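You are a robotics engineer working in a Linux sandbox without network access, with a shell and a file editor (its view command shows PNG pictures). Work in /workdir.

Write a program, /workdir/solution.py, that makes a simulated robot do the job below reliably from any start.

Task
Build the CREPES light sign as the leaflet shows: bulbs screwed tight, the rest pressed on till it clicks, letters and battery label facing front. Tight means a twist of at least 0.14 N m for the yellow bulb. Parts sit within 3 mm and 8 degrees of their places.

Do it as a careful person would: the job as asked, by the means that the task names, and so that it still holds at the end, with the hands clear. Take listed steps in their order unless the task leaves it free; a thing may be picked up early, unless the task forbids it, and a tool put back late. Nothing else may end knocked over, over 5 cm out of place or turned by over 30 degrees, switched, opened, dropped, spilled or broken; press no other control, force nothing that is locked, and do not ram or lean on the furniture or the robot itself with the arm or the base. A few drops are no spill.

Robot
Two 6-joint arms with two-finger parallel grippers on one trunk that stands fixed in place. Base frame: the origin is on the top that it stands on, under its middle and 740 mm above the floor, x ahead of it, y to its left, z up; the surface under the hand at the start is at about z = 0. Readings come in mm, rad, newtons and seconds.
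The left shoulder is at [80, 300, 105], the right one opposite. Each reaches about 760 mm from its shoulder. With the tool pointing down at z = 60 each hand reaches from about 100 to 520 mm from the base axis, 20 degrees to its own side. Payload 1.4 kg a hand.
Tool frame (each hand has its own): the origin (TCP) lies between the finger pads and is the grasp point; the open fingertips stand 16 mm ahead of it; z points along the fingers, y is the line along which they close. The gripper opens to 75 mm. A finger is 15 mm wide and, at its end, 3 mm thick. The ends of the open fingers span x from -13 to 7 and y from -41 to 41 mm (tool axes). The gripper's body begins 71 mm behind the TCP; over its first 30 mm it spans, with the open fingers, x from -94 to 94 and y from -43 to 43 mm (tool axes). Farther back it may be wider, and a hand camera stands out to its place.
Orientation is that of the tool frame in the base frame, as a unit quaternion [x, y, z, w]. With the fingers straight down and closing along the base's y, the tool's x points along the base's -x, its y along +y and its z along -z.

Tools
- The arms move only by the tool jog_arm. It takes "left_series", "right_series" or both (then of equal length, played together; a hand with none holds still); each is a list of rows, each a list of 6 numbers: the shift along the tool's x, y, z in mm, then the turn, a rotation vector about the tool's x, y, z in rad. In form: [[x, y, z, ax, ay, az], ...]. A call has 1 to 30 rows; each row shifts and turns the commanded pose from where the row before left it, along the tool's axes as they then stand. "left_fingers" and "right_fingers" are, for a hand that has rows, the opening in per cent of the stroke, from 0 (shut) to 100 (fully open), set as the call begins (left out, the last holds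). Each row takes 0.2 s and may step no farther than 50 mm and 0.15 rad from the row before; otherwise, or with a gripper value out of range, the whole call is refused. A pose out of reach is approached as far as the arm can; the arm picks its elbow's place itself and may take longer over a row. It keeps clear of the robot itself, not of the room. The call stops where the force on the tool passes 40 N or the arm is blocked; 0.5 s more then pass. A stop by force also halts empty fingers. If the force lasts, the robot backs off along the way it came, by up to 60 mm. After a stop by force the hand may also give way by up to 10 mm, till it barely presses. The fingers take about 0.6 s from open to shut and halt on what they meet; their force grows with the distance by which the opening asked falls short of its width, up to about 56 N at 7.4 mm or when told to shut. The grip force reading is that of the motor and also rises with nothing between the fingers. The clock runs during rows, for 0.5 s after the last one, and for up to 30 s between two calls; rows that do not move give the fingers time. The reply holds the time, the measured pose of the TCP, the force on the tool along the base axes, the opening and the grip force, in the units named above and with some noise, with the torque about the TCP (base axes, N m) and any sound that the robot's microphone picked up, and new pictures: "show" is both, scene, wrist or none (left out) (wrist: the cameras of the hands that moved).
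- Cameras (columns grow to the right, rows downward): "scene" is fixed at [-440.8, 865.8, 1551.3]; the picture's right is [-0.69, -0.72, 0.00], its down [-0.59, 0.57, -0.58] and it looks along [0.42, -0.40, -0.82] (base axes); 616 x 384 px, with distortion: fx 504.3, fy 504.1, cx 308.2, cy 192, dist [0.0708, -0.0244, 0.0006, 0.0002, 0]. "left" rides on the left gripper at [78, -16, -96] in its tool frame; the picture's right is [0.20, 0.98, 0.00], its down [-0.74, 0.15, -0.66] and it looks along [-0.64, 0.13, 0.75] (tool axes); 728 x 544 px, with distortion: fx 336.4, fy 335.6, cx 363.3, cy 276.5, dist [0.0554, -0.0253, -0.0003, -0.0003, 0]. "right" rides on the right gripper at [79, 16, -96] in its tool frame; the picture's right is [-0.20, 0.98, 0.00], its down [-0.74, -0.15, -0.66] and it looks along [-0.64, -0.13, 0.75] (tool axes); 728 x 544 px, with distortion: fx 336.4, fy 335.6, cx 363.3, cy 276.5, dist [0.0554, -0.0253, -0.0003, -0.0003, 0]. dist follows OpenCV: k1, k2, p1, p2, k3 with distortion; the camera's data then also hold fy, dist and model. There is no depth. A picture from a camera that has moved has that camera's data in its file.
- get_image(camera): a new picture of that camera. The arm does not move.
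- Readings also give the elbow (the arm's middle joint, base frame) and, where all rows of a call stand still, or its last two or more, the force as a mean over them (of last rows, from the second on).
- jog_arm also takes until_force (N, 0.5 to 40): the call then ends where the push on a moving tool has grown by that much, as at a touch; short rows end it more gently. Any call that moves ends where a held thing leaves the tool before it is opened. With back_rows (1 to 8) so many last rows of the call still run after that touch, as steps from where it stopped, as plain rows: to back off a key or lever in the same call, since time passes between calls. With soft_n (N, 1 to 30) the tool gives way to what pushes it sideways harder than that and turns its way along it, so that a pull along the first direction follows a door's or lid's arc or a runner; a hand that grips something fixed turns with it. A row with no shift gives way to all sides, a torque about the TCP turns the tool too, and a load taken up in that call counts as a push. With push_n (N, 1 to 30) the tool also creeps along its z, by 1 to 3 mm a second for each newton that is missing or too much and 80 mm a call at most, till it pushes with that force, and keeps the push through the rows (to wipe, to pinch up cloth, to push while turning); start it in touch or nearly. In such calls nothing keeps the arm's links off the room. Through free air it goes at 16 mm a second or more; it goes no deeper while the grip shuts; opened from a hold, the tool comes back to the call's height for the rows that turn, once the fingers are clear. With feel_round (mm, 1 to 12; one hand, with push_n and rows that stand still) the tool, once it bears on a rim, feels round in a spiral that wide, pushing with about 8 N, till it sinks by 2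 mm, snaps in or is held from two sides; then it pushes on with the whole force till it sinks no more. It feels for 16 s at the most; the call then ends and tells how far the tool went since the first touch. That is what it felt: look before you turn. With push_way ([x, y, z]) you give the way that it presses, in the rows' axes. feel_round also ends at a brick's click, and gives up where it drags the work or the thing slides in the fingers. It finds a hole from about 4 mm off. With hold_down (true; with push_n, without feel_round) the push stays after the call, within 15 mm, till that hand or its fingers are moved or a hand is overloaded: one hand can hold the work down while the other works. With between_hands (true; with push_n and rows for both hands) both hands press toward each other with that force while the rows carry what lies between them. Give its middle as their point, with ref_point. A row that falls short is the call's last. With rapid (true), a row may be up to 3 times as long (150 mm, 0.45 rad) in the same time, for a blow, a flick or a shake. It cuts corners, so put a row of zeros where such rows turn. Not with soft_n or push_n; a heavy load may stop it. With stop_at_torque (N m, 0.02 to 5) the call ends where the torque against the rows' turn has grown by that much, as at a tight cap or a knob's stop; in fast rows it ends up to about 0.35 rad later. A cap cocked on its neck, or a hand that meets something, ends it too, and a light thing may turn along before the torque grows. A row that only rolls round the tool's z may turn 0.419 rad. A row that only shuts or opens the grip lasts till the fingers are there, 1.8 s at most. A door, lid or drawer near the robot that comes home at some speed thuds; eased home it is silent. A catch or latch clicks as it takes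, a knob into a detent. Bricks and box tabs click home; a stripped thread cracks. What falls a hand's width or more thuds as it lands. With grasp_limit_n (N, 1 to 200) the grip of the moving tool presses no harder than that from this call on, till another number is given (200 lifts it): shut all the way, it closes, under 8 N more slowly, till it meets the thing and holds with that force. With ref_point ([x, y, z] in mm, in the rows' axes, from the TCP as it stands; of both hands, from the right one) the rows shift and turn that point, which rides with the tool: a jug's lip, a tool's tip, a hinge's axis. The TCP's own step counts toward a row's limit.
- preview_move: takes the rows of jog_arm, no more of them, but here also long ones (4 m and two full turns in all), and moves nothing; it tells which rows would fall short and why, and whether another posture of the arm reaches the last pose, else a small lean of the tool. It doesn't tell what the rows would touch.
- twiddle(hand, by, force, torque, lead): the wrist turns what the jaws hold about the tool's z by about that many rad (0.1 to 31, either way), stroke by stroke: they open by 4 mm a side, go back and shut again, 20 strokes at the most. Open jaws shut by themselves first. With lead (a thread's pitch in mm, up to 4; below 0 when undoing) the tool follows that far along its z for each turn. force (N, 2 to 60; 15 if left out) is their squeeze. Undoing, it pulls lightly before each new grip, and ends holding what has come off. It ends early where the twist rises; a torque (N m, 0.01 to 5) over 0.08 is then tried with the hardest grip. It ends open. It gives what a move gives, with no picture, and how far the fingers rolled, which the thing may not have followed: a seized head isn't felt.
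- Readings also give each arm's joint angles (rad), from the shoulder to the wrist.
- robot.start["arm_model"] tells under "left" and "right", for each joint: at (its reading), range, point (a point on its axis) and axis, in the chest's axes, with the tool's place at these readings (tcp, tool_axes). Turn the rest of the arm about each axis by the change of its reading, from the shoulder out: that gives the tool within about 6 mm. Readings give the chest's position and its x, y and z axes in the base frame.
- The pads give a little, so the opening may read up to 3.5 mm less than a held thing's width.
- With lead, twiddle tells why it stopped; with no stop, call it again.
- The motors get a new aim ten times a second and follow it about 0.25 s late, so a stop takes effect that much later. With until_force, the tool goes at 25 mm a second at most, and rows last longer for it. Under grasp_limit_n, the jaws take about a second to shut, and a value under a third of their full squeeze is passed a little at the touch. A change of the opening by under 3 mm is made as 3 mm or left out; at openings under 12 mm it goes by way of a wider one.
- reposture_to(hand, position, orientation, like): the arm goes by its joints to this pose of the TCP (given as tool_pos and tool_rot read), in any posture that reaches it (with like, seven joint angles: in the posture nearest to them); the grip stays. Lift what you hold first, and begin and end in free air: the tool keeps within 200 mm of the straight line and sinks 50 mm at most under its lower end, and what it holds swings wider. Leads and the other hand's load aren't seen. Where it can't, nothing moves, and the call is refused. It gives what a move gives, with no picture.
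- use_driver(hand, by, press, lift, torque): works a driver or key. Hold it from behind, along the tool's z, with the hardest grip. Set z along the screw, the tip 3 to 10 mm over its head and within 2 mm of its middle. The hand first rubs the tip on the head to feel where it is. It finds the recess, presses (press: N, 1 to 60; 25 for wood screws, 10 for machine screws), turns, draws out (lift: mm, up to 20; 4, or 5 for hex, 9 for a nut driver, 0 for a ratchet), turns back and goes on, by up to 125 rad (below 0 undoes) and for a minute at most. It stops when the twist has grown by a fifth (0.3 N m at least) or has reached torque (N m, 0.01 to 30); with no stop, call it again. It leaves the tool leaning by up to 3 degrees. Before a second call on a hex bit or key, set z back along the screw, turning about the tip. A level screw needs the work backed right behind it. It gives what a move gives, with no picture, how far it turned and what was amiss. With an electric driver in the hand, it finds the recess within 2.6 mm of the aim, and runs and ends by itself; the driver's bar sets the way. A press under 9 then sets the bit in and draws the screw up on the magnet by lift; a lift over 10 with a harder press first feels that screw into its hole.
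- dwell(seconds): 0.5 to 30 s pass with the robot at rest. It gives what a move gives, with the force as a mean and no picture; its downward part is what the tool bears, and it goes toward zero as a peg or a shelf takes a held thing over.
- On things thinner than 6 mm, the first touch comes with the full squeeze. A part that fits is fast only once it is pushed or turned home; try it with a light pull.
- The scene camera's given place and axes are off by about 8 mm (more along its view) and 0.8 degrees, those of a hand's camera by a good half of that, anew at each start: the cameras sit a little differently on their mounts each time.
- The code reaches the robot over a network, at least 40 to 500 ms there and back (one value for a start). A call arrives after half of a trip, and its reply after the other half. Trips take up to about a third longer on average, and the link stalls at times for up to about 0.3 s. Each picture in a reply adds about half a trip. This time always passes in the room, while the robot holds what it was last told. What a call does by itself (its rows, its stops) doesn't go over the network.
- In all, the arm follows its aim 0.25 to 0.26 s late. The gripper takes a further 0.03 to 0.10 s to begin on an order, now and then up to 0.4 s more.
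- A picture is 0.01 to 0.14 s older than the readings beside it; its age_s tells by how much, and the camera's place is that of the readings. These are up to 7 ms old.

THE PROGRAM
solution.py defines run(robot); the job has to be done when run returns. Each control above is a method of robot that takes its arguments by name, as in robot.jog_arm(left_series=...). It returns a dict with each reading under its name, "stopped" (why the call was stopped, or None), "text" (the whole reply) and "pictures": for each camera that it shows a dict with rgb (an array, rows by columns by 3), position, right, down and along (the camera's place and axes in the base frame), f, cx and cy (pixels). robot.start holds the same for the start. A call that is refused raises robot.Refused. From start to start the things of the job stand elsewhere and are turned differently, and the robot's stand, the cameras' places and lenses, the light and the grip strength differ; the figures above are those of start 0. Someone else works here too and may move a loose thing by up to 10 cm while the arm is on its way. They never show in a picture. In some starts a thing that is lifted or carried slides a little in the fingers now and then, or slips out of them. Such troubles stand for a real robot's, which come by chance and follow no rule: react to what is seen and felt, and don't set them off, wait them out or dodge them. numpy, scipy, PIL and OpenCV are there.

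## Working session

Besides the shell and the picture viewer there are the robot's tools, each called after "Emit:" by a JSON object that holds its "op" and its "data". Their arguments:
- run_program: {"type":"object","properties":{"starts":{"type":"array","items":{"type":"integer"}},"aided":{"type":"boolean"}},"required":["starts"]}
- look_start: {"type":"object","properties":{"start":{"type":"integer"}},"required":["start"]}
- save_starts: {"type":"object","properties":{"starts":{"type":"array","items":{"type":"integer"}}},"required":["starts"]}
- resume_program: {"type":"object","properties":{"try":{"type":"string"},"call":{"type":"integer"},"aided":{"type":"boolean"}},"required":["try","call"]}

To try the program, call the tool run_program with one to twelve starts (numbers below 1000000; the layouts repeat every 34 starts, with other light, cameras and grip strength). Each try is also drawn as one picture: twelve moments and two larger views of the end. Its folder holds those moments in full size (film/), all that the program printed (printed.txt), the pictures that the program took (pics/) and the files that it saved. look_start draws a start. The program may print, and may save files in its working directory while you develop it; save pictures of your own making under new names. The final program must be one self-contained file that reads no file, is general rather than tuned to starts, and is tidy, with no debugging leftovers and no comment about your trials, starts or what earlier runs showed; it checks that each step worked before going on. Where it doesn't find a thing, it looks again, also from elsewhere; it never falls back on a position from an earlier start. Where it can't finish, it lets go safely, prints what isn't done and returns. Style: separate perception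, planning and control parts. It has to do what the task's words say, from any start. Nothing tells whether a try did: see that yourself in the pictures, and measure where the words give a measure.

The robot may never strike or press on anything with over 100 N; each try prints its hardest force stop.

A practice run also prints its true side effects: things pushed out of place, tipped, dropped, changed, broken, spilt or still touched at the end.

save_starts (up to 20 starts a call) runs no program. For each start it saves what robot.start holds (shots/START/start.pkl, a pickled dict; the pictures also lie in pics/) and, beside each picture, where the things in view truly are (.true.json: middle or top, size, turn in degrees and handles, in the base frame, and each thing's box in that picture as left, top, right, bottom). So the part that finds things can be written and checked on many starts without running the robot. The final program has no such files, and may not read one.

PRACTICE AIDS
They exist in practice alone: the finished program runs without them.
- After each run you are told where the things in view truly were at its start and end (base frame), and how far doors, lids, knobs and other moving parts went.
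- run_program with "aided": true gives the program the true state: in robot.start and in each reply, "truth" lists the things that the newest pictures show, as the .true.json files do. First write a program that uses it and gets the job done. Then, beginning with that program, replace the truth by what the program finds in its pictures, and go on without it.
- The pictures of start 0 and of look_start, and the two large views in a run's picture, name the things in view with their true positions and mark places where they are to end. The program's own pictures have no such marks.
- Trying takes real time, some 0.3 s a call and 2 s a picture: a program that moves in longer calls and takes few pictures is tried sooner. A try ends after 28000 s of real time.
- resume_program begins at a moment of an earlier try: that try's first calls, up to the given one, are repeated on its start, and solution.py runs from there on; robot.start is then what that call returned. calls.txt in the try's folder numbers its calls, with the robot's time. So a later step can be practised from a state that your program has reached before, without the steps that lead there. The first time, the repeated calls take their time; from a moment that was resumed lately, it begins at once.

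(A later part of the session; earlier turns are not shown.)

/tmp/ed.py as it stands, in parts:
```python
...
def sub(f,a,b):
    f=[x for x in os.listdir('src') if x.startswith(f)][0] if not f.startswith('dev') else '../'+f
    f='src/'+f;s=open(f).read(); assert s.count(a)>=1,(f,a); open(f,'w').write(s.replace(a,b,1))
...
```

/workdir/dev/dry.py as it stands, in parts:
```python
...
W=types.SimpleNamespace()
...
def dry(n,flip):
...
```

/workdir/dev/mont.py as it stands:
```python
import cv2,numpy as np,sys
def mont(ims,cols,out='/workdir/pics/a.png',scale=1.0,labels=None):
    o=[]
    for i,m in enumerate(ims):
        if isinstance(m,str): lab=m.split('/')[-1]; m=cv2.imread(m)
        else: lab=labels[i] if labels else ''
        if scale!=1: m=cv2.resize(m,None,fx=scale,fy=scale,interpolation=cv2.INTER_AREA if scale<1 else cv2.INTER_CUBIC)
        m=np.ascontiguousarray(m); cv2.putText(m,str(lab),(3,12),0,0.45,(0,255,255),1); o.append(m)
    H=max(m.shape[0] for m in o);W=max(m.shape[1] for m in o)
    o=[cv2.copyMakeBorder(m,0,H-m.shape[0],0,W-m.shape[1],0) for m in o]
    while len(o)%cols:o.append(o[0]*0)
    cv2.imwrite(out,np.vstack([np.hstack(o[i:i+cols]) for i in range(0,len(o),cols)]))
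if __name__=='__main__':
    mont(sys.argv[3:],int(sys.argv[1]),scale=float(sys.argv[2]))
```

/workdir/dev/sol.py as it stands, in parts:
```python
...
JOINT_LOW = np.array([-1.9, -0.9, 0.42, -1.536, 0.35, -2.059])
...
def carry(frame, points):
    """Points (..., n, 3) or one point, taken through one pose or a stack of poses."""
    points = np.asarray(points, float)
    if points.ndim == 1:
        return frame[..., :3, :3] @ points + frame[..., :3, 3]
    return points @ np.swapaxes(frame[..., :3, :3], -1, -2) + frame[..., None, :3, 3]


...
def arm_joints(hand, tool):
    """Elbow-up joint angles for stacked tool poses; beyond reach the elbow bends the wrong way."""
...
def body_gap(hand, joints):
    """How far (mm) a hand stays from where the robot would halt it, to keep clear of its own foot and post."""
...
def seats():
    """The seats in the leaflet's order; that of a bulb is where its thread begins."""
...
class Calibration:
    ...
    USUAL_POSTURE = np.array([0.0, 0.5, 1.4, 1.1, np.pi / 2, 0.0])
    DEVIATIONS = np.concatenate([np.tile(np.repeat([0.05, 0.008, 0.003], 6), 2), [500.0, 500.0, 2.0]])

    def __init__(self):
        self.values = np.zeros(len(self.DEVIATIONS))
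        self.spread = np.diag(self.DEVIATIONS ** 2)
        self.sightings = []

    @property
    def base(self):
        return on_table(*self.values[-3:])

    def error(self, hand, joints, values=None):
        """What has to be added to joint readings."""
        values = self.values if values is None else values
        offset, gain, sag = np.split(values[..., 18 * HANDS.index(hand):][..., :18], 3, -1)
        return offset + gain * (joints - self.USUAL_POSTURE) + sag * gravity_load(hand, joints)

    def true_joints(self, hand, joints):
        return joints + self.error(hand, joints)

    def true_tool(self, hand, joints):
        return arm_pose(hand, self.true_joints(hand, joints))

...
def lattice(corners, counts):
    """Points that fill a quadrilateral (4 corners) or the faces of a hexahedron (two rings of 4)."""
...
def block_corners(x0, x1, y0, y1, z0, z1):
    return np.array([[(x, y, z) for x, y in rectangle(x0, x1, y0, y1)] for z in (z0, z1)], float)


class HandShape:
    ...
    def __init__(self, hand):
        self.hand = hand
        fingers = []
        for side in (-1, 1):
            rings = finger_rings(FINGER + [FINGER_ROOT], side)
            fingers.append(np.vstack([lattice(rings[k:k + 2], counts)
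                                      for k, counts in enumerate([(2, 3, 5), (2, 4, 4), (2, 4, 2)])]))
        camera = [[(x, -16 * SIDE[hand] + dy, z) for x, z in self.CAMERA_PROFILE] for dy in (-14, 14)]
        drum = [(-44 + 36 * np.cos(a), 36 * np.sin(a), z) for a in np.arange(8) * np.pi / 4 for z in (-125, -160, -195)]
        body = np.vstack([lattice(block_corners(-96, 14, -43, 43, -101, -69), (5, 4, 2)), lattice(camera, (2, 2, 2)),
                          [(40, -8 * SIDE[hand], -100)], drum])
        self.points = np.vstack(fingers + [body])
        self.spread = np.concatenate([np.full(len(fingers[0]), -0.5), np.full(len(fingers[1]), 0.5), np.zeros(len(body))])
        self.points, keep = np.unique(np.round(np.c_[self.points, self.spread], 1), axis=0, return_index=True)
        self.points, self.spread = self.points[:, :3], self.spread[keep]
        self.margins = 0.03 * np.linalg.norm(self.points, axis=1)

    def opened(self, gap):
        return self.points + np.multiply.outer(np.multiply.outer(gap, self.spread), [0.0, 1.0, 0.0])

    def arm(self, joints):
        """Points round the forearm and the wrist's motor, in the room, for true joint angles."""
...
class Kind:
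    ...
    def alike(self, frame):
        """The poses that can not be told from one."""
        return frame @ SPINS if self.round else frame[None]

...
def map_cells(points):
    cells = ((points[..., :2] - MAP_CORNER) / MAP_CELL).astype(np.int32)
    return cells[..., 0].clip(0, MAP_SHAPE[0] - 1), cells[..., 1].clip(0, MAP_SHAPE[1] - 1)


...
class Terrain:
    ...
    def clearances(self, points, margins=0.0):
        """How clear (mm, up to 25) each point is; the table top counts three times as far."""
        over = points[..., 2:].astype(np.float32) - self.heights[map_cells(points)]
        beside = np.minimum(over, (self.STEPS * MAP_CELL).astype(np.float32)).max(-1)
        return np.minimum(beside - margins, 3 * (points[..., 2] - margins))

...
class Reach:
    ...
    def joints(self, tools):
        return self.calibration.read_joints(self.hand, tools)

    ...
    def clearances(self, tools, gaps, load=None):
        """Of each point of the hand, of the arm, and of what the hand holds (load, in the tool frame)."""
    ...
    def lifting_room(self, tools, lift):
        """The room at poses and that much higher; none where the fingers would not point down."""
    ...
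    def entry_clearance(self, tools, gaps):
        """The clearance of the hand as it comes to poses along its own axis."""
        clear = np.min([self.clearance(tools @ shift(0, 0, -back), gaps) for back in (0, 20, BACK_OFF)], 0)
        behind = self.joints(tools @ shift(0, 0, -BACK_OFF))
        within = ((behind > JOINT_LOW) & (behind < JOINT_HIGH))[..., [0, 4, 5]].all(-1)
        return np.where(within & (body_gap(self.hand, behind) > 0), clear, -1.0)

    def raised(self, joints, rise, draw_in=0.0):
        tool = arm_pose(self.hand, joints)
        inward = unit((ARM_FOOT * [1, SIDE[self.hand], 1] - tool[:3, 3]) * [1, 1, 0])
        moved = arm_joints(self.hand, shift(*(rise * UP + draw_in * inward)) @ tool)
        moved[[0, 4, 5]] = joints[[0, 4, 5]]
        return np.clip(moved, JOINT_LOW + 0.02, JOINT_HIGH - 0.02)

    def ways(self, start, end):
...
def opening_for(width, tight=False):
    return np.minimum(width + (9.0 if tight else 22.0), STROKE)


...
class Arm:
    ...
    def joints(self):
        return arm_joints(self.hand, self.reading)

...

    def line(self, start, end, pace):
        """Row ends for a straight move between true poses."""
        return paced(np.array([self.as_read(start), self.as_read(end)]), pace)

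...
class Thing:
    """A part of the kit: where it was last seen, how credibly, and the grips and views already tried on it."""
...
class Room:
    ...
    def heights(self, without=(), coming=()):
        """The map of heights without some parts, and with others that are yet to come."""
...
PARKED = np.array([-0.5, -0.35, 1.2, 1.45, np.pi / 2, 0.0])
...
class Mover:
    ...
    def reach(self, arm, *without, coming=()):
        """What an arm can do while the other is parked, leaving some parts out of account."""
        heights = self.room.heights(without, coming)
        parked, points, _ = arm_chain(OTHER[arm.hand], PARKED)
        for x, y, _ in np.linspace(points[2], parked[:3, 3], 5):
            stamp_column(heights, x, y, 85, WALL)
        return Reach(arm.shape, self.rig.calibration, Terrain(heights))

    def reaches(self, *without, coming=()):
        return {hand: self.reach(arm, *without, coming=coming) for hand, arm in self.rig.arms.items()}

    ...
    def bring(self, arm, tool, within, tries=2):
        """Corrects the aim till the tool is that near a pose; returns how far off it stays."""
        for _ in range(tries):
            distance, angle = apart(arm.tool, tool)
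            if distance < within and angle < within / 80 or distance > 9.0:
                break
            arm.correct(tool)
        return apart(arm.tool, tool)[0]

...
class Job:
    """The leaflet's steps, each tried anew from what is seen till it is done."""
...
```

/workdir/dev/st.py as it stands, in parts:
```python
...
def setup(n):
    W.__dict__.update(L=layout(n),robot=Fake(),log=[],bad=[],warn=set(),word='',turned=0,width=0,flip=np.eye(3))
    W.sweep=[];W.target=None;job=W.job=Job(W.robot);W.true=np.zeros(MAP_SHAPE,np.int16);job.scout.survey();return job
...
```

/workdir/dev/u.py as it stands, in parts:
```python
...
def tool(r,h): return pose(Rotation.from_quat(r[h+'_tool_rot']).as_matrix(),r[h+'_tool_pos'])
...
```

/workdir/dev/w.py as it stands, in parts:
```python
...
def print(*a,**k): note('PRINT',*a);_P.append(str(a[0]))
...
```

```bash
cd /workdir/dev; cat st.py; cat lay.py | head -30; cat u.py | head -60; sed -n 1,40p ../src/10*.py; cat > /tmp/q2.py <<'E'
from dry import *
import dry as D
def stop(s,*a): raise KeyboardInterrupt
old=Job.put_away;Job.put_away=stop
try: dry(int(sys.argv[1]),0)
except KeyboardInterrupt: pass
job=W.job;arm=job.rig.arms['right'];R=job.mover.reach(arm)
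print(arm.tool[:3,3],np.degrees(arm.joints))
for q in (arm.joints,PARKED):
    T=R.calibration.true_tool('right',q);c=R.clearances(T,75.);print(T[:3,3],c.min(),c.argmin(),len(c),body_gap('right',q))
    P=np.vstack([carry(T,R.shape.opened(75.)),R.shape.arm(q)]);print(P[c.argmin()],R.terrain.heights[map_cells(P[c.argmin()])])
print([(t['name'],t['centre'],t['size']) for t in W.L if not any(w in t['name'] for w in('letter','bulb','knob'))])
E
cp /tmp/q2.py q2.py; python3 q2.py 2;python3 q2.py 28
```

```text
"""static analysis of first grips"""
from dry import *
def setup(n):
    W.__dict__.update(L=layout(n),robot=Fake(),log=[],bad=[],warn=set(),word='',turned=0,width=0,flip=np.eye(3))
    W.sweep=[];W.target=None;job=W.job=Job(W.robot);W.true=np.zeros(MAP_SHAPE,np.int16);job.scout.survey();return job
def count(job,t,reaches):
    n=0
    for h in HANDS:
        poses=t.pose@SPINS if t.kind.round else t.pose[None];G=np.array([g.tool for g in t.kind.grips]);w=np.array([g.width for g in t.kind.grips])
        T=(poses[:,None]@G).reshape(-1,4,4);w=np.tile(w,len(poses));R=reaches[h] if reaches else job.R[h]
        ok=(T[:,2,2]<-.25)&(R.room(T)>.03)&(R.room(shift(0,0,12)@T)>.03)
        if ok.any():
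            c=np.min([R.clearance(T[ok]@shift(0,0,-b),opening_for(w[ok])) for b in (0,20,42)],0);n+=(c>2.5).sum()
    return n
if __name__=='__main__':
  for n in [int(a) for a in sys.argv[1:]] or range(34):
    job=setup(n);room=job.room;all_=list(room.things);out=[]
    job.R={h:Reach(a.shape,job.rig.calibration,Terrain(np.zeros(MAP_SHAPE,np.int16))) for h,a in job.rig.arms.items()}
    for t in all_:
        if t.kind.name=='bulb': continue
        k=max(i for i,s in enumerate(room.seats) if s.kind==t.kind.name)
        fut=[Thing(job.kinds[s.kind],job.rig.calibration.base@s.frame) for s in room.seats[:k]]
        order={s.kind:i for i,s in reversed(list(enumerate(room.seats)))};later=[o for o in all_ if max(i for i,s in enumerate(room.seats) if s.kind==o.kind.name)>=order[t.kind.name]]
        r=[count(job,t,None)]
        for things in ([],fut,fut+later):
            room.things=things;r.append(count(job,t,job.mover.reaches(t)))
        room.things=all_
        if min(r)<2: out.append('%s(%d,%d,%d|%d) %s'%(t.kind.name[:3],*t.middle[:2],np.degrees(heading(t.pose)),foot_distance(t.middle),'/'.join(map(str,r))))
    builtins.print(n,*out,sep='  ',flush=True)
import json,glob,pickle,numpy as np
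def layout(s):
    T={}
    for f in sorted(glob.glob(f'/workdir/shots/{s}/pics/*.true.json')):
        j=json.load(open(f)); j=j if isinstance(j,list) else j.get('things',j)
        for t in j:
            c=t.get('centre') or t.get('middle') or t.get('top')
            T[(t['name'],round(c[0]),round(c[1]))]=t
    return list(T.values())
if __name__=='__main__':
    print(layout(0)[:3])
    for s in range(34):
        L=layout(s); g=lambda n:[t for t in L if n in t['name']]
        f=lambda t:'(%d,%d,%d)'%(t['centre'][0],t['centre'][1],t.get('yaw',0))
        print(s,'B',*map(f,g('sign base')),'bl',*map(f,g('bulb block')),'k',*map(f,g('knob')),'bat',*map(f,g('battery')),*[t['name'][7]+f(t) for t in g('letter')])
import sys,pickle,json,time,glob; sys.path.insert(0,'/workdir/dev')
import build; build.build()
from sol import *
from mont import mont
np.set_printoptions(precision=2,suppress=True,linewidth=170)
def loadpic(path):
    j=json.load(open(path[:-4]+'.json')); j['rgb']=cv2.imread(path)[...,::-1]; return j
def q6(r,h): q=r[h+'_joint angles']; return np.array(q[:2]+q[3:])
def tool(r,h): return pose(Rotation.from_quat(r[h+'_tool_rot']).as_matrix(),r[h+'_tool_pos'])
def shots(log):
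    L=pickle.load(open(log,'rb'));last=None
    for n,kw,o in L:
        if 'left_tool_pos' in o: last=o
        for h,p in (o.get('pictures') or {}).items(): yield h,p,last
def draw(pic,items,zoom=1,gamma=0.75,crop=None):
    im=np.uint8(255*(np.clip(pic.rgb[...,::-1],0,255)/255.)**gamma)
    im[pic.hidden>0]=im[pic.hidden>0]*0.8+[0,0,30]
    im=cv2.resize(im,None,fx=zoom,fy=zoom,interpolation=cv2.INTER_CUBIC)
    for k,(m,T) in enumerate(items):
        c=Contour(m,T,pic)
        if not len(c.points): continue
        _,px,n=c.in_picture(T,pic); off,st=c.match(pic,px,n,1.5)
        for p,o,s in zip((px+.5)*zoom-.5,off,st):
            cv2.circle(im,(int(round(p[0])),int(round(p[1]))),0 if zoom<2 else 1,(0,255,0) if s>0.15 and abs(o)<1.5 else (255,0,255),-1)
    if crop is not None: im=im[max(0,int(crop[1]*zoom)):int(crop[3]*zoom),max(0,int(crop[0]*zoom)):int(crop[2]*zoom)]
    return im
def deg(s): s=np.array(s,float).copy(); s[...,3:]*=57.296; return s
def loadlog(run):
    """log entries with a loader for their pictures"""
    L=pickle.load(open(f'/workdir/runs/{run}/log.pkl','rb'));files={h:sorted(glob.glob(f'/workdir/runs/{run}/pics/*_{h}.png'),key=lambda f:int(f.split('/')[-1].split('_')[0])) for h in('left','right','scene')}
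    for n,kw,o in L:
        for h,p in o['pictures'].items(): p['file']=files[h].pop(0)
    return L
def withrgb(p): return {**p,'rgb':cv2.imread(p['file'])[...,::-1]}
def truemap(L,G=np.eye(4)):
    H=np.zeros(MAP_SHAPE,np.int16)
    for t in L:
        if any(w in t['name'] for w in('leaflet','jar','sugar','bulb block')):
            c=t['centre'];T=G@on_table(c[0],c[1],np.radians(t['yaw']));g=np.mgrid[-.5:.5:300j,-.5:.5:150j].reshape(2,-1).T;z=np.ones(len(g))
            if 'jar' in t['name']: z=1.*(np.hypot(*g.T)<.5)
            if 'leaflet' in t['name']: z=np.clip((g[:,1]+.5)*1.8,0.02,1)
            stamp_points(H,carry(T,np.c_[g,z]*t['size']))
    return H
def mapim(room,H=None,spots=True):
    h=room.heights();im=cv2.applyColorMap(np.uint8(np.clip(h,0,300)*.85),cv2.COLORMAP_TURBO);im[h==0]=255;im[h>=900]=90
    im[(h==0)&(room.unexplained()>0)]=215
    if H is not None: im[cv2.morphologyEx(np.uint8(H>1),cv2.MORPH_GRADIENT,disc(1))>0]=(255,0,255)
    if spots:
        for p,d in room.free_spots(None): r,c=map_cells(p);cv2.circle(im,(int(c),int(r)),3,(0,160,0),-1)
    return np.ascontiguousarray(im[::-1,::-1][30:430,20:620])
# ----------------------------------------------------------------------------------------------
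# Geometry and arm kinematics (mm, rad; poses are 4 x 4 matrices and may be stacked)
# ----------------------------------------------------------------------------------------------

HANDS = ("left", "right")
SIDE = {"left": 1.0, "right": -1.0}
OTHER = {"left": "right", "right": "left"}
UP = np.array([0.0, 0.0, 1.0])

ARM_FOOT = np.array([60.0, 300.0, 105.0])
SHOULDER_OFFSET, UPPER_ARM, FOREARM, FOREARM_BEND, WRIST_LINK = 20.0, 264.0, 252.2, 0.2402, 74.0
WRIST_TO_TCP = np.array([44.0, 0.0, 166.2])
# The joints' ranges, narrowed to keep off the stretched elbow, the wrist's singularity and the post.
JOINT_LOW = np.array([-1.9, -0.9, 0.42, -1.536, 0.35, -2.059])
JOINT_HIGH = np.array([1.6, 2.059, 2.8, 1.536, 2.79, 2.059])


def turn(axis, angle):
    """Rotation matrices about a coordinate axis (0, 1 or 2)."""
    angle = np.asarray(angle, float)
    i, j = (axis + 1) % 3, (axis + 2) % 3
    out = np.zeros(angle.shape + (3, 3))
    out[..., axis, axis] = 1.0
    out[..., i, i] = out[..., j, j] = np.cos(angle)
    out[..., j, i] = np.sin(angle)
    out[..., i, j] = -np.sin(angle)
    return out


def pose(rotation=np.eye(3), position=(0.0, 0.0, 0.0)):
    rotation, position = np.asarray(rotation, float), np.asarray(position, float)
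    out = np.zeros(np.broadcast_shapes(rotation.shape[:-2], position.shape[:-1]) + (4, 4))
    out[..., :3, :3], out[..., :3, 3], out[..., 3, 3] = rotation, position, 1.0
    return out


def shift(x, y, z):
    return pose(position=(x, y, z))


[ 537.96 -297.26  124.37] [ 0.3  53.61 25.21 86.86 90.    0.3 ]
[ 537.96 -297.26  124.37] -792.0247231581881 148 250 324.09487577065863
[ 541.4  -337.54  108.47] [900 900 900 900 900 900 900]
[ 256.33 -407.25  366.89] 18.6768283274926 12 250 225.49976655272434
[ 175.49 -363.09  556.47] [-100 -100 -100 -100 -100 -100 -100]
[('sign base', [369.0, 277.0, 37.0], [420.0, 150.0, 73.0]), ('battery pack', [185.0, -23.0, 14.0], [40.0, 28.0, 75.0]), ('sugar box', [274.0, -514.0, 27.0], [170.0, 112.0, 54.0]), ('leaflet', [679.0, -30.0, 133.0], [420.0, 193.0, 265.0])]
[ 537.96 -297.26  124.37] [ 0.3  53.61 25.21 86.86 90.    0.3 ]
[ 537.96 -297.26  124.37] -790.5425349706915 132 250 324.09487577065863
[ 547.31 -337.54  109.98] [900 900 900 900 900 900 900]
[ 256.33 -407.25  366.89] 18.6768283274926 12 250 225.49976655272434
[ 175.49 -363.09  556.47] [-100 -100 -100 -100 -100 -100 -100]
[('sign base', [412.0, 150.0, 37.0], [420.0, 150.0, 73.0]), ('battery pack', [238.0, -211.0, 14.0], [40.0, 28.0, 75.0]), ('leaflet', [717.0, 86.0, 133.0], [420.0, 193.0, 265.0]), ('sugar box', [757.0, -370.0, 27.0], [170.0, 112.0, 54.0])]
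```

```bash
cd /workdir/dev; cat ed.py; python3 - <<'E'
from ed import *
sub('60',"""        moved[[0, 4, 5]] = joints[[0, 4, 5]]
        return np.clip""","""        moved[[0, 4, 5]] = joints[[0, 4, 5]]
        moved[1:4] += max(JOINT_LOW[2] + 0.1 - moved[2], 0.0) * np.array([-0.5, 1.0, -0.5])
        return np.clip""")
sub('55',"""lattice(block_corners(-96, 14, -43, 43, -101, -69), (5, 4, 2)), lattice(camera, (2, 2, 2)),""",
"""lattice(block_corners(-96, 14, -43, 43, -101, -69), (9, 6, 2)), lattice(camera, (2, 2, 2)),""")
sub('70',"""    def line(self, start, end, pace):""","""    @property
    def strained(self):
        \"\"\"Whether something holds a joint off its aim.\"\"\"
        return np.abs(arm_joints(self.hand, self.aim) - self.joints).max() > 0.02

    def line(self, start, end, pace):""")
sub('80',"or distance > 9.0:","or distance > 9.0 or arm.strained:")
E
cat /tmp/d1.txt /tmp/d2.txt | grep -v "^[0-9] " | cut -c1-230 | egrep "^(1[0-6]|29|3)"; grep "^7 " /tmp/d1.txt | sed 's/?\+/?/g'; pkill -f dry.py; (timeout 200 python3 dry.py -v 7 2>&1 | head -22 | cut -c1-200)& (timeout 200 python3 dry.py -v 23 2>&1 | head -42 | cut -c1-200 > /tmp/o23); wait; cat /tmp/o23
```

```text
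import os; os.chdir('/workdir')
def sub(f,a,b):
    f=[x for x in os.listdir('src') if x.startswith(f)][0] if not f.startswith('dev') else '../'+f
    f='src/'+f;s=open(f).read(); assert s.count(a)>=1,(f,a); open(f,'w').write(s.replace(a,b,1))
def between(f,a,b,new):
    f='src/'+[x for x in os.listdir('src') if x.startswith(f)][0];s=open(f).read();i=s.index(a);j=s.index(b,i) if b else len(s);open(f,'w').write(s[:i]+new+s[j:])
10 OK 991s 347c 92p cpu42  bu:r0 bu:r0 bu:r0 bu:r7 kn:r0 ba:rrr7 C:lll7 R:ll7 E:ll14 P:lll14 E:ll28 S:lr24 HIT-load 0
29 OK 1104s 378c 93p cpu61  bu:r15 bu:r7 bu:r7 bu:r7 kn:r24 ba:lllr0 C:ll7 R:lll21 E:ll21 P:llr21 E:llr13 S:llr13 HIT-load 0
30 OK 1076s 372c 93p cpu50 ~b22/59+El bu:r24 bu:r15 bu:r7 bu:r0 kn:l7 ba:rrr0 C:lll7 R:lll14 E:l21 P:lll21 E:llr13 S:lr13 HIT-load 0
7 FAIL ['bulb 4'] 2309s 650c 283p cpu118  bu:r24 bu:r15 bu:r15 bu:? kn:l24 ba:rrrrr7 C:lrr35 R:lrr21 E:lr13 P:?+El~P34/120ll13 E:rrr13 S:rr6 truth lacks bulb HIT-load 16 bulb 4: no bulb was found
 100 take bulb right [ 495. -284.   37.] 24 -> [431.  71.  42.] 24 up
 114 HIT load right [ 501. -283.   18.] -5.0 ['move', 'travel', 'new', 'carry_over']
 211 take bulb right [ 564. -316.   37.] 15 -> [360.  60.  42.] 15 up
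 227 HIT load right [ 566. -322.   18.] -5.0 ['move', 'travel', 'new', 'carry_over']
 324 take bulb right [ 596. -247.   37.] 15 -> [289.  49.  42.] 15 up
 341 HIT load right [ 590. -250.   18.] -5.0 ['move', 'travel', 'new', 'carry_over']
 449 look round 1
 452 look round 1
 462 look round 1
 466 look round 1
 477 look round 1
 483 look round 1
 491 look round 1
 503 look round 1
 507 look round 1
 515 look round 1
 523 look round 1
 533 look round 1
 533 PRINT bulb 4: no bulb was found
 537 look round 1
 542 look round 1
 549 look round 1
 100 take bulb right [ 457. -336.   37.] 7 -> [435. -70.  42.] 7 up
 114 HIT load right [ 463. -333.   18.] -5.0 ['move', 'travel', 'new', 'carry_over']
 215 take bulb right [ 460. -260.   37.] 0 -> [367. -93.  42.] 0 up
 231 HIT load right [ 456. -265.   18.] -5.0 ['move', 'travel', 'new', 'carry_over']
 331 take bulb right [ 536. -263.   37.] 7 -> [ 299. -117.   42.] 7 up
 345 HIT load right [ 539. -257.   18.] -5.0 ['move', 'travel', 'new', 'carry_over']
 450 take bulb right [ 533. -339.   37.] 7 -> [ 231. -140.   42.] 7 up
 464 HIT load right [ 528. -344.   18.] -5.0 ['move', 'travel', 'new', 'carry_over']
 559 take knob right [ 304. -273.   10.] 0 -> [ 167. -162.   34.] 0 up
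 586 drag battery right [ 601. -400.   15.] [-56. -57.   0.] 22
 598 take battery right [ 541. -455.   15.] 10 -> [ 350. -284.   15.] 10 lying
 615 take battery right [ 340. -320.   15.] 40 -> [ 320. -420.    1.] 49 up
 649 take battery right [ 320. -420.   38.] 7 -> [ 240. -400.    1.] 7 up
 672 take C left [507. 158.  13.] 4 -> [329.  89.  16.] 4 lying
 701 look round 1
 709 look round 1
 718 look round 1
 724 look round 1
 724 take C left [360. 120.  13.] 24 -> [360. 120.   0.] 70 up
 746 take C right [360. 120.  43.] 28 -> [159. -75.  62.] 28 up
 777 drag R left [648. 334.  13.] [-85.  53.   0.] 40
 792 take R left [558. 388.  13.] 5 -> [520. 197.  16.] 5 lying
 809 take R left [520. 240.  13.] 39 -> [240.  60.   0.] 55 up
 829 take R right [240.  60.  44.] 7 -> [217. -55.  62.] 7 up
 859 take E left [397. 263.  13.] 34 -> [320.  80.   0.] 59 up
 881 take E right [320.  80.  44.] 14 -> [276. -35.  62.] 14 up
 909 take P left [257. 165.  13.] 34 -> [280.  80.   0.] 59 up
 934 take P right [280.  80.  44.] 14 -> [335. -14.  62.] 14 up
 963 take E left [255. 332.  13.] 34 -> [280.  80.   0.] 59 up
 986 take E right [280.  80.  44.] 21 -> [393.   6.  62.] 21 up
1016 take S left [421. 484.  13.] 5 -> [289. 209.  16.] 5 lying
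1038 take S left [320. 240.  13.] 24 -> [480. 200.   0.] 70 up
1055 take S left [480. 200.  43.] 28 -> [452.  26.  62.] 28 up
23 FAIL ['battery'] 1080s 370c 100p cpu91  bu:r7 bu:r0 bu:r7 bu:r7 kn:r0 ba:~b22/80rrr+Cl???? C:lr28 R:~R40/100llr7 E:lr14 P:lr14 E:lr21 S:lll28 HIT-load 0
```

```bash
cd /workdir; cat src/81*.py src/67*.py
```

```text
# ----------------------------------------------------------------------------------------------
# Control: looking round
# ----------------------------------------------------------------------------------------------

LEAST_CREDIT = 0.22


def table_points(centre, radius, spacing):
    points = np.mgrid[70:830:spacing, -640:641:spacing, 15:16].reshape(3, -1).T.astype(float)
    return points[(foot_distance(points) < 760) & (np.linalg.norm((points - centre)[:, :2], axis=1) < radius)]


class Scout:
    """Takes the cameras to where they can see the table, the base and the parts."""

    def __init__(self, mover, random):
        self.mover, self.rig, self.eyes, self.room = mover, mover.rig, mover.eyes, mover.room
        self.table = Wish(table_points(np.zeros(3), np.inf, 50), 420.0)
        for arm in self.rig.arms.values():
            self.eyes.find_mount(arm)
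        self.finders = {hand: ViewFinder(hand, arm.mount, random) for hand, arm in self.rig.arms.items()}

    def look(self, wish, hands=HANDS):
        """A list with the picture from the best view that can be reached, or an empty one."""
        hands = [hand for hand in hands if not self.mover.hold or self.mover.hold.arm.hand != hand]
        views = [view for hand in hands for view in
                 self.finders[hand].ranked(self.mover.reach(self.rig.arms[hand]), self.rig.arms[hand].joints, wish)]
        for _, hand, joints in sorted(views, key=lambda view: -view[0]):
            wish.tried.append((hand, joints))
            try:
                self.mover.travel(self.mover.working_arm(hand), joints, STROKE)
            except Setback:
                continue
            if self.rig.arms[hand].mount_support < 0.7:
                self.eyes.find_mount(self.rig.arms[hand])
            picture = self.eyes.picture(self.rig.arms[hand])
            shown = wish.quality(picture.camera[None])[0] * picture.shows(picture.pixels_of(wish.points))
            wish.weights = wish.weights * (1 - 0.8 * shown)
            return [picture]
        return []

    def survey(self):
        """Finds the base, calibrates both arms on it, and maps the parts and the obstacles."""
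        pictures = []
        for arm in self.rig.arms.values():
            self.mover.rise(arm, TALLEST + 50)
        for hand in HANDS[:1] * 4 + HANDS[1:] * 4:
            pictures += self.look(self.table, [hand])
        for _ in range(8):
            self._sight_base(pictures)
            if self.rig.calibration.sightings:
                break
            pictures += self.look(self.table)
        else:
            raise Setback("the sign's base was not found")
        for hand in reversed(HANDS):
            pictures += self._calibrate(hand, 380.0, 2)
        self._map(pictures, {})
        for hand in HANDS:
            pictures += self._calibrate(hand, 230.0, max(self._sightings(hand) + 2, 4))
        self._map(pictures, self._study(pictures))
        for _ in range(5):
            if any(map(self.room.lacks, self.eyes.kinds.values())):
                self.look_round(self.table)

    def _sightings(self, hand):
        return sum(sighting.hand == hand for sighting in self.rig.calibration.sightings)

    def _sight_base(self, pictures):
        for picture in sorted(pictures, key=lambda picture: -np.sum(picture.looks[BLUE] > 128)):
            fit = self.eyes.search_base(self.eyes.placed(picture))
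            if fit:
                self.eyes.learn(picture, fit)

    def _base_wish(self, distance):
        places = np.array(list(product((-250, -195, -70, 70, 195, 250), (-40, 45), [45])), float)
        return Wish(carry(self.rig.calibration.base, places), distance)

    def find_base(self):
        """Finds the base anew when it is not where it was."""
        wish = self._base_wish(380.0)
        for picture in (picture for _ in range(5) for picture in self.look(wish)):
            fit, wish.weights = self.eyes.search_base(picture), 1.0
            if fit:
                distance, angle = apart(self.rig.calibration.base, picture.camera @ fit.seen_from)
                if distance > 7.0 or angle > 0.04:
                    self.rig.calibration.release_base()
                self.eyes.learn(picture, fit)
                self.room.follow_base()
                return

    def _calibrate(self, hand, distance, count):
        """Views the base till a hand has sighted it so many times."""
        wish, pictures = self._base_wish(distance), []
        while self._sightings(hand) < count and len(pictures) < 4:
            wish.weights = 1.0
            new = self.look(wish, [hand])
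            if not new:
                break
            self._sight_base(new)
            pictures += new
        return pictures

    def _map(self, pictures, finds, afresh=True):
        if afresh:
            self.room.forget_space()
        for picture in pictures:
            if self._sightings(picture.arm.hand):
                self.room.carve(self.eyes.placed(picture), self.eyes.empty_above(picture, finds.get(picture, [])))

    def _study(self, pictures, any_rest=False):
        """Enters the lacking parts that pictures agree on; returns what each picture showed of them."""
        rests = []
        for kind in filter(self.room.lacks, self.eyes.kinds.values()):
            lost = [thing for thing in self.room.lost if thing.kind is kind]
            usual = [nearest_rest(kind, thing.pose)[0] for thing in lost] or kind.rests[:1]
            anyhow = any_rest or any(thing.dropped for thing in lost)
            odds = [(rest, 1.0 if any(rest is other for other in usual) else 0.8 * anyhow) for rest in kind.rests]
            rests += [(kind, rest, likely) for rest, likely in odds if likely]
        groups, finds = [], {}
        for picture in pictures:
            for thing in self.eyes.search_parts(self.eyes.placed(picture), self.room.things, rests):
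                group = [group for group in groups if group[0][1].kind.colour == thing.kind.colour
                         and np.linalg.norm(group[0][1].middle - thing.middle) < 35]
                groups += [] if group else [[]]
                (group or groups[-1:])[0].append((picture, thing))
        votes = [(sum(thing.credit for _, thing in group if thing.kind is kind), group, kind)
                 for group in groups for kind in self.eyes.kinds.values()]
        for vote, group, kind in sorted(votes, key=lambda vote: -vote[0]):
            if vote > LEAST_CREDIT and group and self.room.lacks(kind):
                best = max((thing for _, thing in group if thing.kind is kind), key=lambda thing: thing.credit)
                best.pose[2, 3], best.credit = nearest_rest(kind, best.pose)[0][2, 3], vote
                self.room.enter(best)
                while group:
                    picture, thing = group.pop()
                    finds.setdefault(picture, []).append(thing)
        return finds

    def _study_seats(self, picture):
        """Enters the parts that have gone astray and stand on a seat of theirs."""
        for kind in {thing.kind.name: thing.kind for thing in self.room.lost}.values():
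            for seat in self.room.empty_seats(kind):
                place = self.rig.calibration.base @ seat.frame
                height = self.eyes.find_on_seat(picture, kind, seat, place)
                if height is not None and self.room.lacks(kind):
                    self.room.enter(Thing(kind, place @ shift(0, 0, height), seat=seat))

    def look_round(self, wish, any_rest=False):
        """Takes one more view and enters what it shows of lacking parts and of free space."""
        pictures = self.look(wish)
        for picture in pictures:
            self._study_seats(picture)
        finds = self._study(pictures, any_rest)
        for picture in pictures:
            known = [thing for thing in self.room.things if not thing.seated and self.eyes.confirms(picture, thing)]
            self._map([picture], {picture: finds.get(picture, []) + known}, afresh=False)

    def find_lost(self):
        """Looks for the parts that have gone astray, round where they last were."""
        while self.room.lost:
            thing = self.room.lost[0]
            for arm in self.rig.arms.values():
                self.mover.rise(arm, 125.0)
            near, far = (Wish(table_points(thing.middle, radius, radius / 5), 1.1 * radius + 130) for radius in (130, 260))
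            for count, wish in enumerate([near] * 3 + [far] * 3):
                if thing in self.room.lost:
                    self.look_round(wish, any_rest=count > 0)
            self.room.lost = [other for other in self.room.lost if other.kind is not thing.kind]

    def find(self, kind):
        """Looks over the table till a loose part of a kind is known, and returns those known."""
        self.find_lost()
        for count in range(12):
            if self.room.loose(kind):
                break
            self.look_round(self.table, any_rest=count % 3 == 2)
        return self.room.loose(kind)

    def read_label(self, thing):
        """Looks at the faces of the standing battery till its label tells its front and top."""
        for side in (-1, -1, 1, 1):
            face = carry(thing.pose, list(product((-15, 15), [14 * side], (10, 40, 70))))
            if not thing.oriented:
                wish = Wish(face, 210.0, side * thing.pose[:3, 1], tried=thing.views)
                for picture in self.look(wish):
                    fit, frame = self.eyes.find_nearby(picture, thing.kind, thing.pose)
                    labelled = self.eyes.read_label(picture, frame if fit.support > 0.4 else thing.pose)
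                    if labelled is not None:
                        thing.pose, thing.oriented = labelled, True
# ----------------------------------------------------------------------------------------------
# Planning: where to look from
# ----------------------------------------------------------------------------------------------

VIEW_LOW, VIEW_HIGH = np.array([-1.4, -0.35, 0.6, 0.4, 0.6, -1.95]), np.array([1.3, 1.1, 2.4, 1.48, 2.54, 1.95])


@dataclass
class Wish:
    """Points to be seen from about a distance, the way they face, how much each is still wanted, and views had."""
    points: np.ndarray
    distance: float
    facing: np.ndarray = field(default_factory=UP.copy)
    weights: np.ndarray = 1.0
    tried: list = field(default_factory=list)

    def quality(self, cameras):
        """How well (0 to 1) each camera would show each point in the part of its picture above the fingers."""
        seen = carry(inverse(cameras), self.points)
        across, down = np.moveaxis(seen[..., :2] / np.maximum(seen[..., 2:], 1.0), -1, 0)
        framed = ramp(np.abs(across), 1.0, 0.85) * ramp(down, -0.76, -0.64) * ramp(down - 0.35 * np.abs(across), -0.1, -0.2)
        length = np.linalg.norm(seen, axis=-1)
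        square_on = (cameras[:, None, :3, 3] - self.points) @ self.facing / length
        near = ramp(length / self.distance, 2.4, 1.0) * ramp(length / self.distance, 0.4, 0.75)
        return framed * near * ramp(square_on, 0.15 + 0.2 * self.facing[2], 0.85)


class ViewFinder:
    """A stock of poses of one hand in which its camera looks down on the table."""

    def __init__(self, hand, mount, random):
        joints = random.uniform(VIEW_LOW, VIEW_HIGH, (24000, 6))
        tools = arm_pose(hand, joints)
        gaze = (tools @ mount)[:, 2, :3] @ unit([0.0, -0.42, 1.0])
        usable = (gaze < -0.5) & (tools[:, 2, 3] > 70) & (SIDE[hand] * tools[:, 1, 3] > -130)
        self.hand, self.joints, self.tools, self.cameras = hand, joints[usable], tools[usable], tools[usable] @ mount

    def ranked(self, reach, now, wish):
        """(merit, hand, joint readings) of the best free views."""
        ends = np.stack([self.tools[:, :3, 3], self.cameras[:, :3, 3]], 1)
        options = np.flatnonzero(reach.terrain.clearance(ends) > 20.0)[:1500000 // len(wish.points)]
        quality = wish.quality(self.cameras[options]) * wish.weights
        discount = 1 - 0.07 * np.abs(self.joints[options] - now).max(1)
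        for hand, joints in wish.tried:
            if hand == self.hand:
                discount *= ramp(np.linalg.norm(self.joints[options] - joints, axis=1), 0.2, 1.2)
        best = np.argsort(-quality.sum(1) * discount)[:200]
        options, quality, discount = options[best], quality[best], discount[best]
        for share in (0.1, 0.2, 0.35):
            between = wish.points + share * (self.cameras[options, None, :3, 3] - wish.points)
            quality *= np.where(reach.terrain.heights[map_cells(between)][..., 0] < between[..., 2] + 10.0, 1.0, 0.6)
        tools = self.tools[options]
        joints = reach.joints(tools)
        merits = quality.sum(1) * discount * (reach.room(tools) > 0.02) * (reach.clearance(tools, STROKE) > 14.0)
        return [(merits[k], self.hand, joints[k]) for k in np.argsort(-merits)[:6] if merits[k] > 0]
```

```bash
cd /workdir/dev; cat ../src/45*.py | sed -n 1,60p; cat ../src/30*.py | sed -n 1,117p; cat > seat.py <<'E'
from st import *
rng=np.random.default_rng(1)
def seatgrips(job,k):
    room=job.room;s=room.seats[k];C=job.rig.calibration
    room.things=[Thing(job.kinds[o.kind],C.base@o.frame) for o in room.seats[:k]]
    kind=job.kinds[s.kind];T=(kind.alike(C.base@s.frame)[:,None]@kind.tools).reshape(-1,4,4);n=len(T)//len(kind.tools)
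    firm=np.tile([g.firm for g in kind.grips],n);w=np.tile(kind.widths,n);out=np.zeros(3,int)
    for h,R in job.mover.reaches().items():
        r=R.lifting_room(T,s.lead+10);ok=r>-.01
        if not ok.any(): continue
        c=R.entry_clearance(T[ok],opening_for(w[ok],True));r=r[ok];f=firm[ok]
        out+=[((r>.03)&(c>2.5)&f).sum(),((c>-.9)&f).sum(),(c>-.9).sum()]
    return out
if __name__=='__main__':
  for n in range(34):
    job=setup(n);C=job.rig.calibration;b0=C.values[-3:].copy();job.room.ceiling[52:]=0;job.room.fixtures[job.room.fixtures<30]=0;res=[]
    for rep in range(3):
        C.values[:]=0;C.values[-3:]=b0+rng.normal(size=3)*[15,15,.12]*(rep>0)
        if rep: C.values[:6]=rng.normal(size=6)*.03;C.values[OFF:OFF+6]=rng.normal(size=6)*.03
        for k in range(4,12):
            o=seatgrips(job,k)
            if o[0]<2: res.append('%d:%s %s'%(rep,job.room.seats[k].name[-5:],'/'.join(map(str,o))))
    builtins.print(n,b0[:2].round(),int(np.degrees(b0[2])),*res,sep='  ',flush=True)
E
```

```text
# ----------------------------------------------------------------------------------------------
# Perception: where the tools and cameras truly are
# ----------------------------------------------------------------------------------------------


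def gravity_load(hand, joints):
    """A rough figure for the torque (N m) that the arm's own weight puts on each joint."""
    tool, points, axes = arm_chain(hand, joints)
    masses = [((points[..., 1, :] + points[..., 2, :]) / 2, 1.3, 2), ((points[..., 2, :] + points[..., 3, :]) / 2, 1.0, 3),
              (points[..., 3, :], 0.4, 4), (points[..., 4, :], 0.4, 5), (carry(tool, [-44.0, 0.0, -90.0]), 0.8, 6)]
    return sum(np.sum(np.cross(place[..., None, :] - points, -9.81e-3 * mass * UP) * axes, -1) * (np.arange(6) < borne_by)
               for place, mass, borne_by in masses)


@dataclass
class Sighting:
    """A thing's measured pose from one hand; expected is None for the sign's base."""
    hand: str
    joints: np.ndarray
    from_tool: np.ndarray
    whiten: np.ndarray
    expected: np.ndarray


class Calibration:
    """Each joint's offset, gain and sag, and the place of the sign's base, fitted to all sightings."""

    USUAL_POSTURE = np.array([0.0, 0.5, 1.4, 1.1, np.pi / 2, 0.0])
    DEVIATIONS = np.concatenate([np.tile(np.repeat([0.05, 0.008, 0.003], 6), 2), [500.0, 500.0, 2.0]])

    def __init__(self):
        self.values = np.zeros(len(self.DEVIATIONS))
        self.spread = np.diag(self.DEVIATIONS ** 2)
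        self.sightings = []

    @property
    def base(self):
        return on_table(*self.values[-3:])

    def error(self, hand, joints, values=None):
        """What has to be added to joint readings."""
        values = self.values if values is None else values
        offset, gain, sag = np.split(values[..., 18 * HANDS.index(hand):][..., :18], 3, -1)
        return offset + gain * (joints - self.USUAL_POSTURE) + sag * gravity_load(hand, joints)

    def true_joints(self, hand, joints):
        return joints + self.error(hand, joints)

    def true_tool(self, hand, joints):
        return arm_pose(hand, self.true_joints(hand, joints))

    def read_joints(self, hand, tool):
        """The readings at which the tool truly has these poses."""
        true = arm_joints(hand, tool)
        return true - self.error(hand, true - self.error(hand, true))

    def doubt(self, hand, joints):
        """Covariance of the true tool pose, as a step in its own axes."""
        trials = self.values + np.diag(self.DEVIATIONS) * 1e-3
        moved = arm_pose(hand, joints + self.error(hand, joints, trials))
# ----------------------------------------------------------------------------------------------
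# The kit: shapes of its parts (origin under the middle, x to the reader's right, y to the back)
# ----------------------------------------------------------------------------------------------

WORD = "CREPES"
FRONT_ROW, BACK_ROW, LOW_STEP, HIGH_STEP = -40.0, 45.0, 30.5, 62.0
SOCKETS, SHAFT, HOLDER = (-108.0, -36.0, 36.0, 108.0), -175.3, 179.0
LETTER_PLACES = 62.0 * (np.arange(6) - 2.5)
SOCKET_RIM, SHAFT_TOP, HOLDER_RIM, PEG_TOP = 49.4, 46.0, 52.6, 73.0
GLOBE_CENTRE, GLOBE_RADIUS = 46.5, 20.1
BLOCK_FLOOR, BLOCK_TOP = 4.0, 22.0
THREAD_START, THREAD_LENGTH, THREAD_PITCH = 41.5, 11.5, 3.6
KIT_COUNTS = {"bulb": len(SOCKETS), "knob": 1, "battery": 1, **{letter: WORD.count(letter) for letter in WORD}}


@dataclass(eq=False)
class Seat:
    """A part's place on the base, and how far over it the part first meets the base."""
    name: str
    kind: str
    frame: np.ndarray
    lead: float


def seats():
    """The seats in the leaflet's order; that of a bulb is where its thread begins."""
    return [*(Seat(f"bulb {number}", "bulb", shift(x, FRONT_ROW, THREAD_START), SOCKET_RIM - THREAD_START)
              for number, x in enumerate(SOCKETS, 1)),
            Seat("knob", "knob", shift(SHAFT, FRONT_ROW, 33.5), SHAFT_TOP - 33.5),
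            Seat("battery", "battery", shift(HOLDER, FRONT_ROW, LOW_STEP), HOLDER_RIM - LOW_STEP),
            *(Seat(f"letter {number} ({letter})", letter, shift(x, BACK_ROW, HIGH_STEP), PEG_TOP - HIGH_STEP)
              for number, (letter, x) in enumerate(zip(WORD, LETTER_PLACES), 1))]


def arc(x, y, rx, ry, first, last, count):
    angles = np.radians(np.linspace(first, last, count))
    return np.c_[x + rx * np.cos(angles), y + ry * np.sin(angles)]


def pen_stroke(path, width, cap):
    """The outline of a stroke along a path, with square ends that stand out by cap."""
    ahead = unit(np.gradient(path, axis=0, edge_order=2))
    aside = ahead[np.r_[0, :len(path), -1], ::-1] * [width / 2, -width / 2]
    path = np.vstack([path[0] - cap * ahead[0], path, path[-1] + cap * ahead[-1]])
    return np.vstack([path + aside, (path - aside)[::-1]])


def glyph(letter):
    """The loops of a letter's red face, as (x, z) seen from the front."""
    stem = [(-23, 87), (-23, 17), (-11, 17), (-11, 44)]
    eye = np.vstack([[(-11, 75)], arc(1.6, 65.5, 9.5, 9.5, 90, -90, 9), [(-11, 56)]])
    return {
        "C": [pen_stroke(np.vstack([arc(0.9, 63, 18, 18, 42.5, 180, 10), arc(0.9, 40, 18, 18, 180, 317.5, 10)]), 12, 6)],
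        "E": [[(-22.4, 17), (22.4, 17), (22.4, 28.7), (-10.8, 28.7), (-10.8, 46.2), (16.2, 46.2), (16.2, 57.8),
               (-10.8, 57.8), (-10.8, 75.4), (22.4, 75.4), (22.4, 87), (-22.4, 87)]],
        "P": [np.vstack([stem, arc(1.6, 65.5, 21.5, 21.5, -90, 90, 13)]), eye],
        "R": [np.vstack([stem, [(-3.8, 44), (9, 17), (22.3, 17)], arc(1.6, 65.5, 21.5, 21.5, -70, 90, 12)]), eye],
        "S": [pen_stroke(np.vstack([arc(0, 66.3, 16.7, 14.7, 32.5, 245.5, 15),
                                    arc(0, 36.9, 16.7, 14.7, 65.5, -147.5, 15)]), 12, 2.5)],
    }[letter]


def letter_model(letter):
    face = Prism(glyph(letter), -10, 10, RED, frame=pose(turn(0, np.pi / 2)))
    return Model([box(-25, 25, -15, 15, 0, 17, BLACK, 0.6), face], 2.5)


def bulb_model():
    globe = arc(0, GLOBE_CENTRE, GLOBE_RADIUS, GLOBE_RADIUS, -39, 89.9, 13)
    globe[-1, 0] = 0.0
    return Model([Lathe([(0, 0), (6.7, 0), (12.95, 5.8), (12.95, 21.2), (0, 21.2)], STEEL),
                  Lathe(np.vstack([[(0, 21.2), (12.5, 21.2), (13.9, 29)], globe]), YELLOW)], 2.0)


def globe_model():
    globe = arc(0, GLOBE_CENTRE, GLOBE_RADIUS, GLOBE_RADIUS, -89.9, 89.9, 19)
    globe[[0, -1], 0] = 0.0
    return Model([Lathe(globe, YELLOW)], 2.0)


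def knob_model():
    return Model([Lathe([(0, 0), (14, 0), (14, 19.5), (12.5, 21), (0, 21)], PALE)], 1.8)


def battery_model():
    return Model([box(-20, 20, -14, 14, 0, 75, PALE, 2.0)], 2.5)


def base_model():
    ring = [(13.5, LOW_STEP), (18.5, LOW_STEP), (18.5, SOCKET_RIM), (15.1, SOCKET_RIM), (13.5, SOCKET_RIM - 1.5)]
    holder = [rectangle(-24.3, 24.3, -18.4, 18.4), rectangle(-20.4, 20.4, -14.3, 14.3)[::-1]]
    solids = [box(-210, 210, -74.9, 74.9, 0, LOW_STEP, BLUE, 1.5),
              box(-210, 210, 15, 74.9, LOW_STEP - 4, HIGH_STEP, BLUE, 1.5),
              Prism(holder, LOW_STEP, HOLDER_RIM, BLACK, 0.3, shift(HOLDER, FRONT_ROW, 0)),
              rod(SHAFT, FRONT_ROW, 6.8, LOW_STEP, 33.5, STEEL), pin(SHAFT, FRONT_ROW, 2.9, 33.5, SHAFT_TOP, STEEL)]
    solids += [Lathe(ring, BLACK, shift(x, FRONT_ROW, 0)) for x in SOCKETS]
    solids += [rod(x, FRONT_ROW, 4, LOW_STEP - 1, 31, BRASS) for x in SOCKETS]
    solids += [pin(x + dx, BACK_ROW, 2.65, HIGH_STEP, PEG_TOP, BRASS) for x in LETTER_PLACES for dx in (-13, 13)]
    return Model(solids, 4.0)


# Sections of a finger in the tool frame: z, front x, back x, inner face, outer face at front and at back.
FINGER = [(16.2, 6.7, -5.5, 0.0, 2.8, 2.8), (-12.2, 8.3, -26.6, 0.0, 6.6, 2.5), (-54.6, 9.4, -65.8, 3.0, 23.2, 8.0)]
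FINGER_ROOT = (-66.0, 10.0, -100.0, 0.0, 23.0, 12.0)
STROKE = 75.0


def finger_rings(sections, side):
    return np.array([[(front, side * inner, z), (front, side * thick, z), (back, side * thin, z),
                      (back, side * inner, z)] for z, front, back, inner, thick, thin in sections])


def fingers_model(sides, gap):
    rings = [finger_rings(FINGER, side) + [0, side * gap / 2, 0] for side in sides]
    model = Model([Hull(ring[k:k + 2].reshape(-1, 3), BLACK) for ring in rings for k in (0, 1)], 2.0)
    model.sharp[:] = False
    return model
```

```bash
cd /workdir/dev; sed -i 's/OFF:OFF+6/18:24/' seat.py; time python3 seat.py
```

```text
0  [206.  38.]  -84  0:knob 0/12/12  1:knob 0/0/0  2:knob 0/2/2
1  [473. -41.]  -84  0:2 (R) 1/6/23  0:3 (E) 1/1/18  0:4 (P) 1/2/16  0:5 (E) 1/1/8
2  [369. 277.]  -37
3  [370. -95.]  -139
4  [ 412. -150.]  -90
5  [387. -21.]  -88
6  [366. -89.]  5  0:ttery 1/1/5  0:6 (S) 1/1/13  1:ttery 1/1/1  1:6 (S) 0/0/4  2:6 (S) 1/2/15
7  [331.  15.]  -171
8  [353.  65.]  -89
9  [305.  99.]  -180
10  [322.  -9.]  -43
11  [400.  77.]  -91
12  [320.  65.]  89
13  [412.   0.]  -90  1:2 (R) 1/8/24  1:3 (E) 1/1/16
14  [412.  50.]  -90
15  [236. -20.]  59
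16  [467.  17.]  -99  0:2 (R) 1/1/11  0:3 (E) 1/1/15  0:4 (P) 1/1/16  1:2 (R) 1/4/16  1:3 (E) 1/1/15  2:1 (C) 1/1/8  2:2 (R) 1/1/12  2:3 (E) 0/0/13  2:4 (P) 1/1/16
17  [ 330. -149.]  -173
18  [323. -23.]  172
19  [194.  22.]  -89  2:ttery 0/3/3
20  [339.  36.]  -27  0:6 (S) 1/1/7
21  [316.  57.]  165
22  [362.  50.]  -90
23  [320. -67.]  19
24  [424. 158.]  -91  0:2 (R) 0/3/9  1:2 (R) 0/3/10  2:2 (R) 0/4/11
25  [286.   6.]  127
26  [308.  75.]  0
27  [406.  58.]  -93  1:2 (R) 0/6/18
28  [412. 150.]  -90  1:2 (R) 0/3/9
29  [362.   0.]  -90
30  [376.  52.]  -87
31  [298.  -1.]  27  2:1 (C) 0/2/5
32  [303.  21.]  -23
33  [257. -71.]  -75
real	1m2.755s
user	1m1.941s
sys	0m0.999s
```

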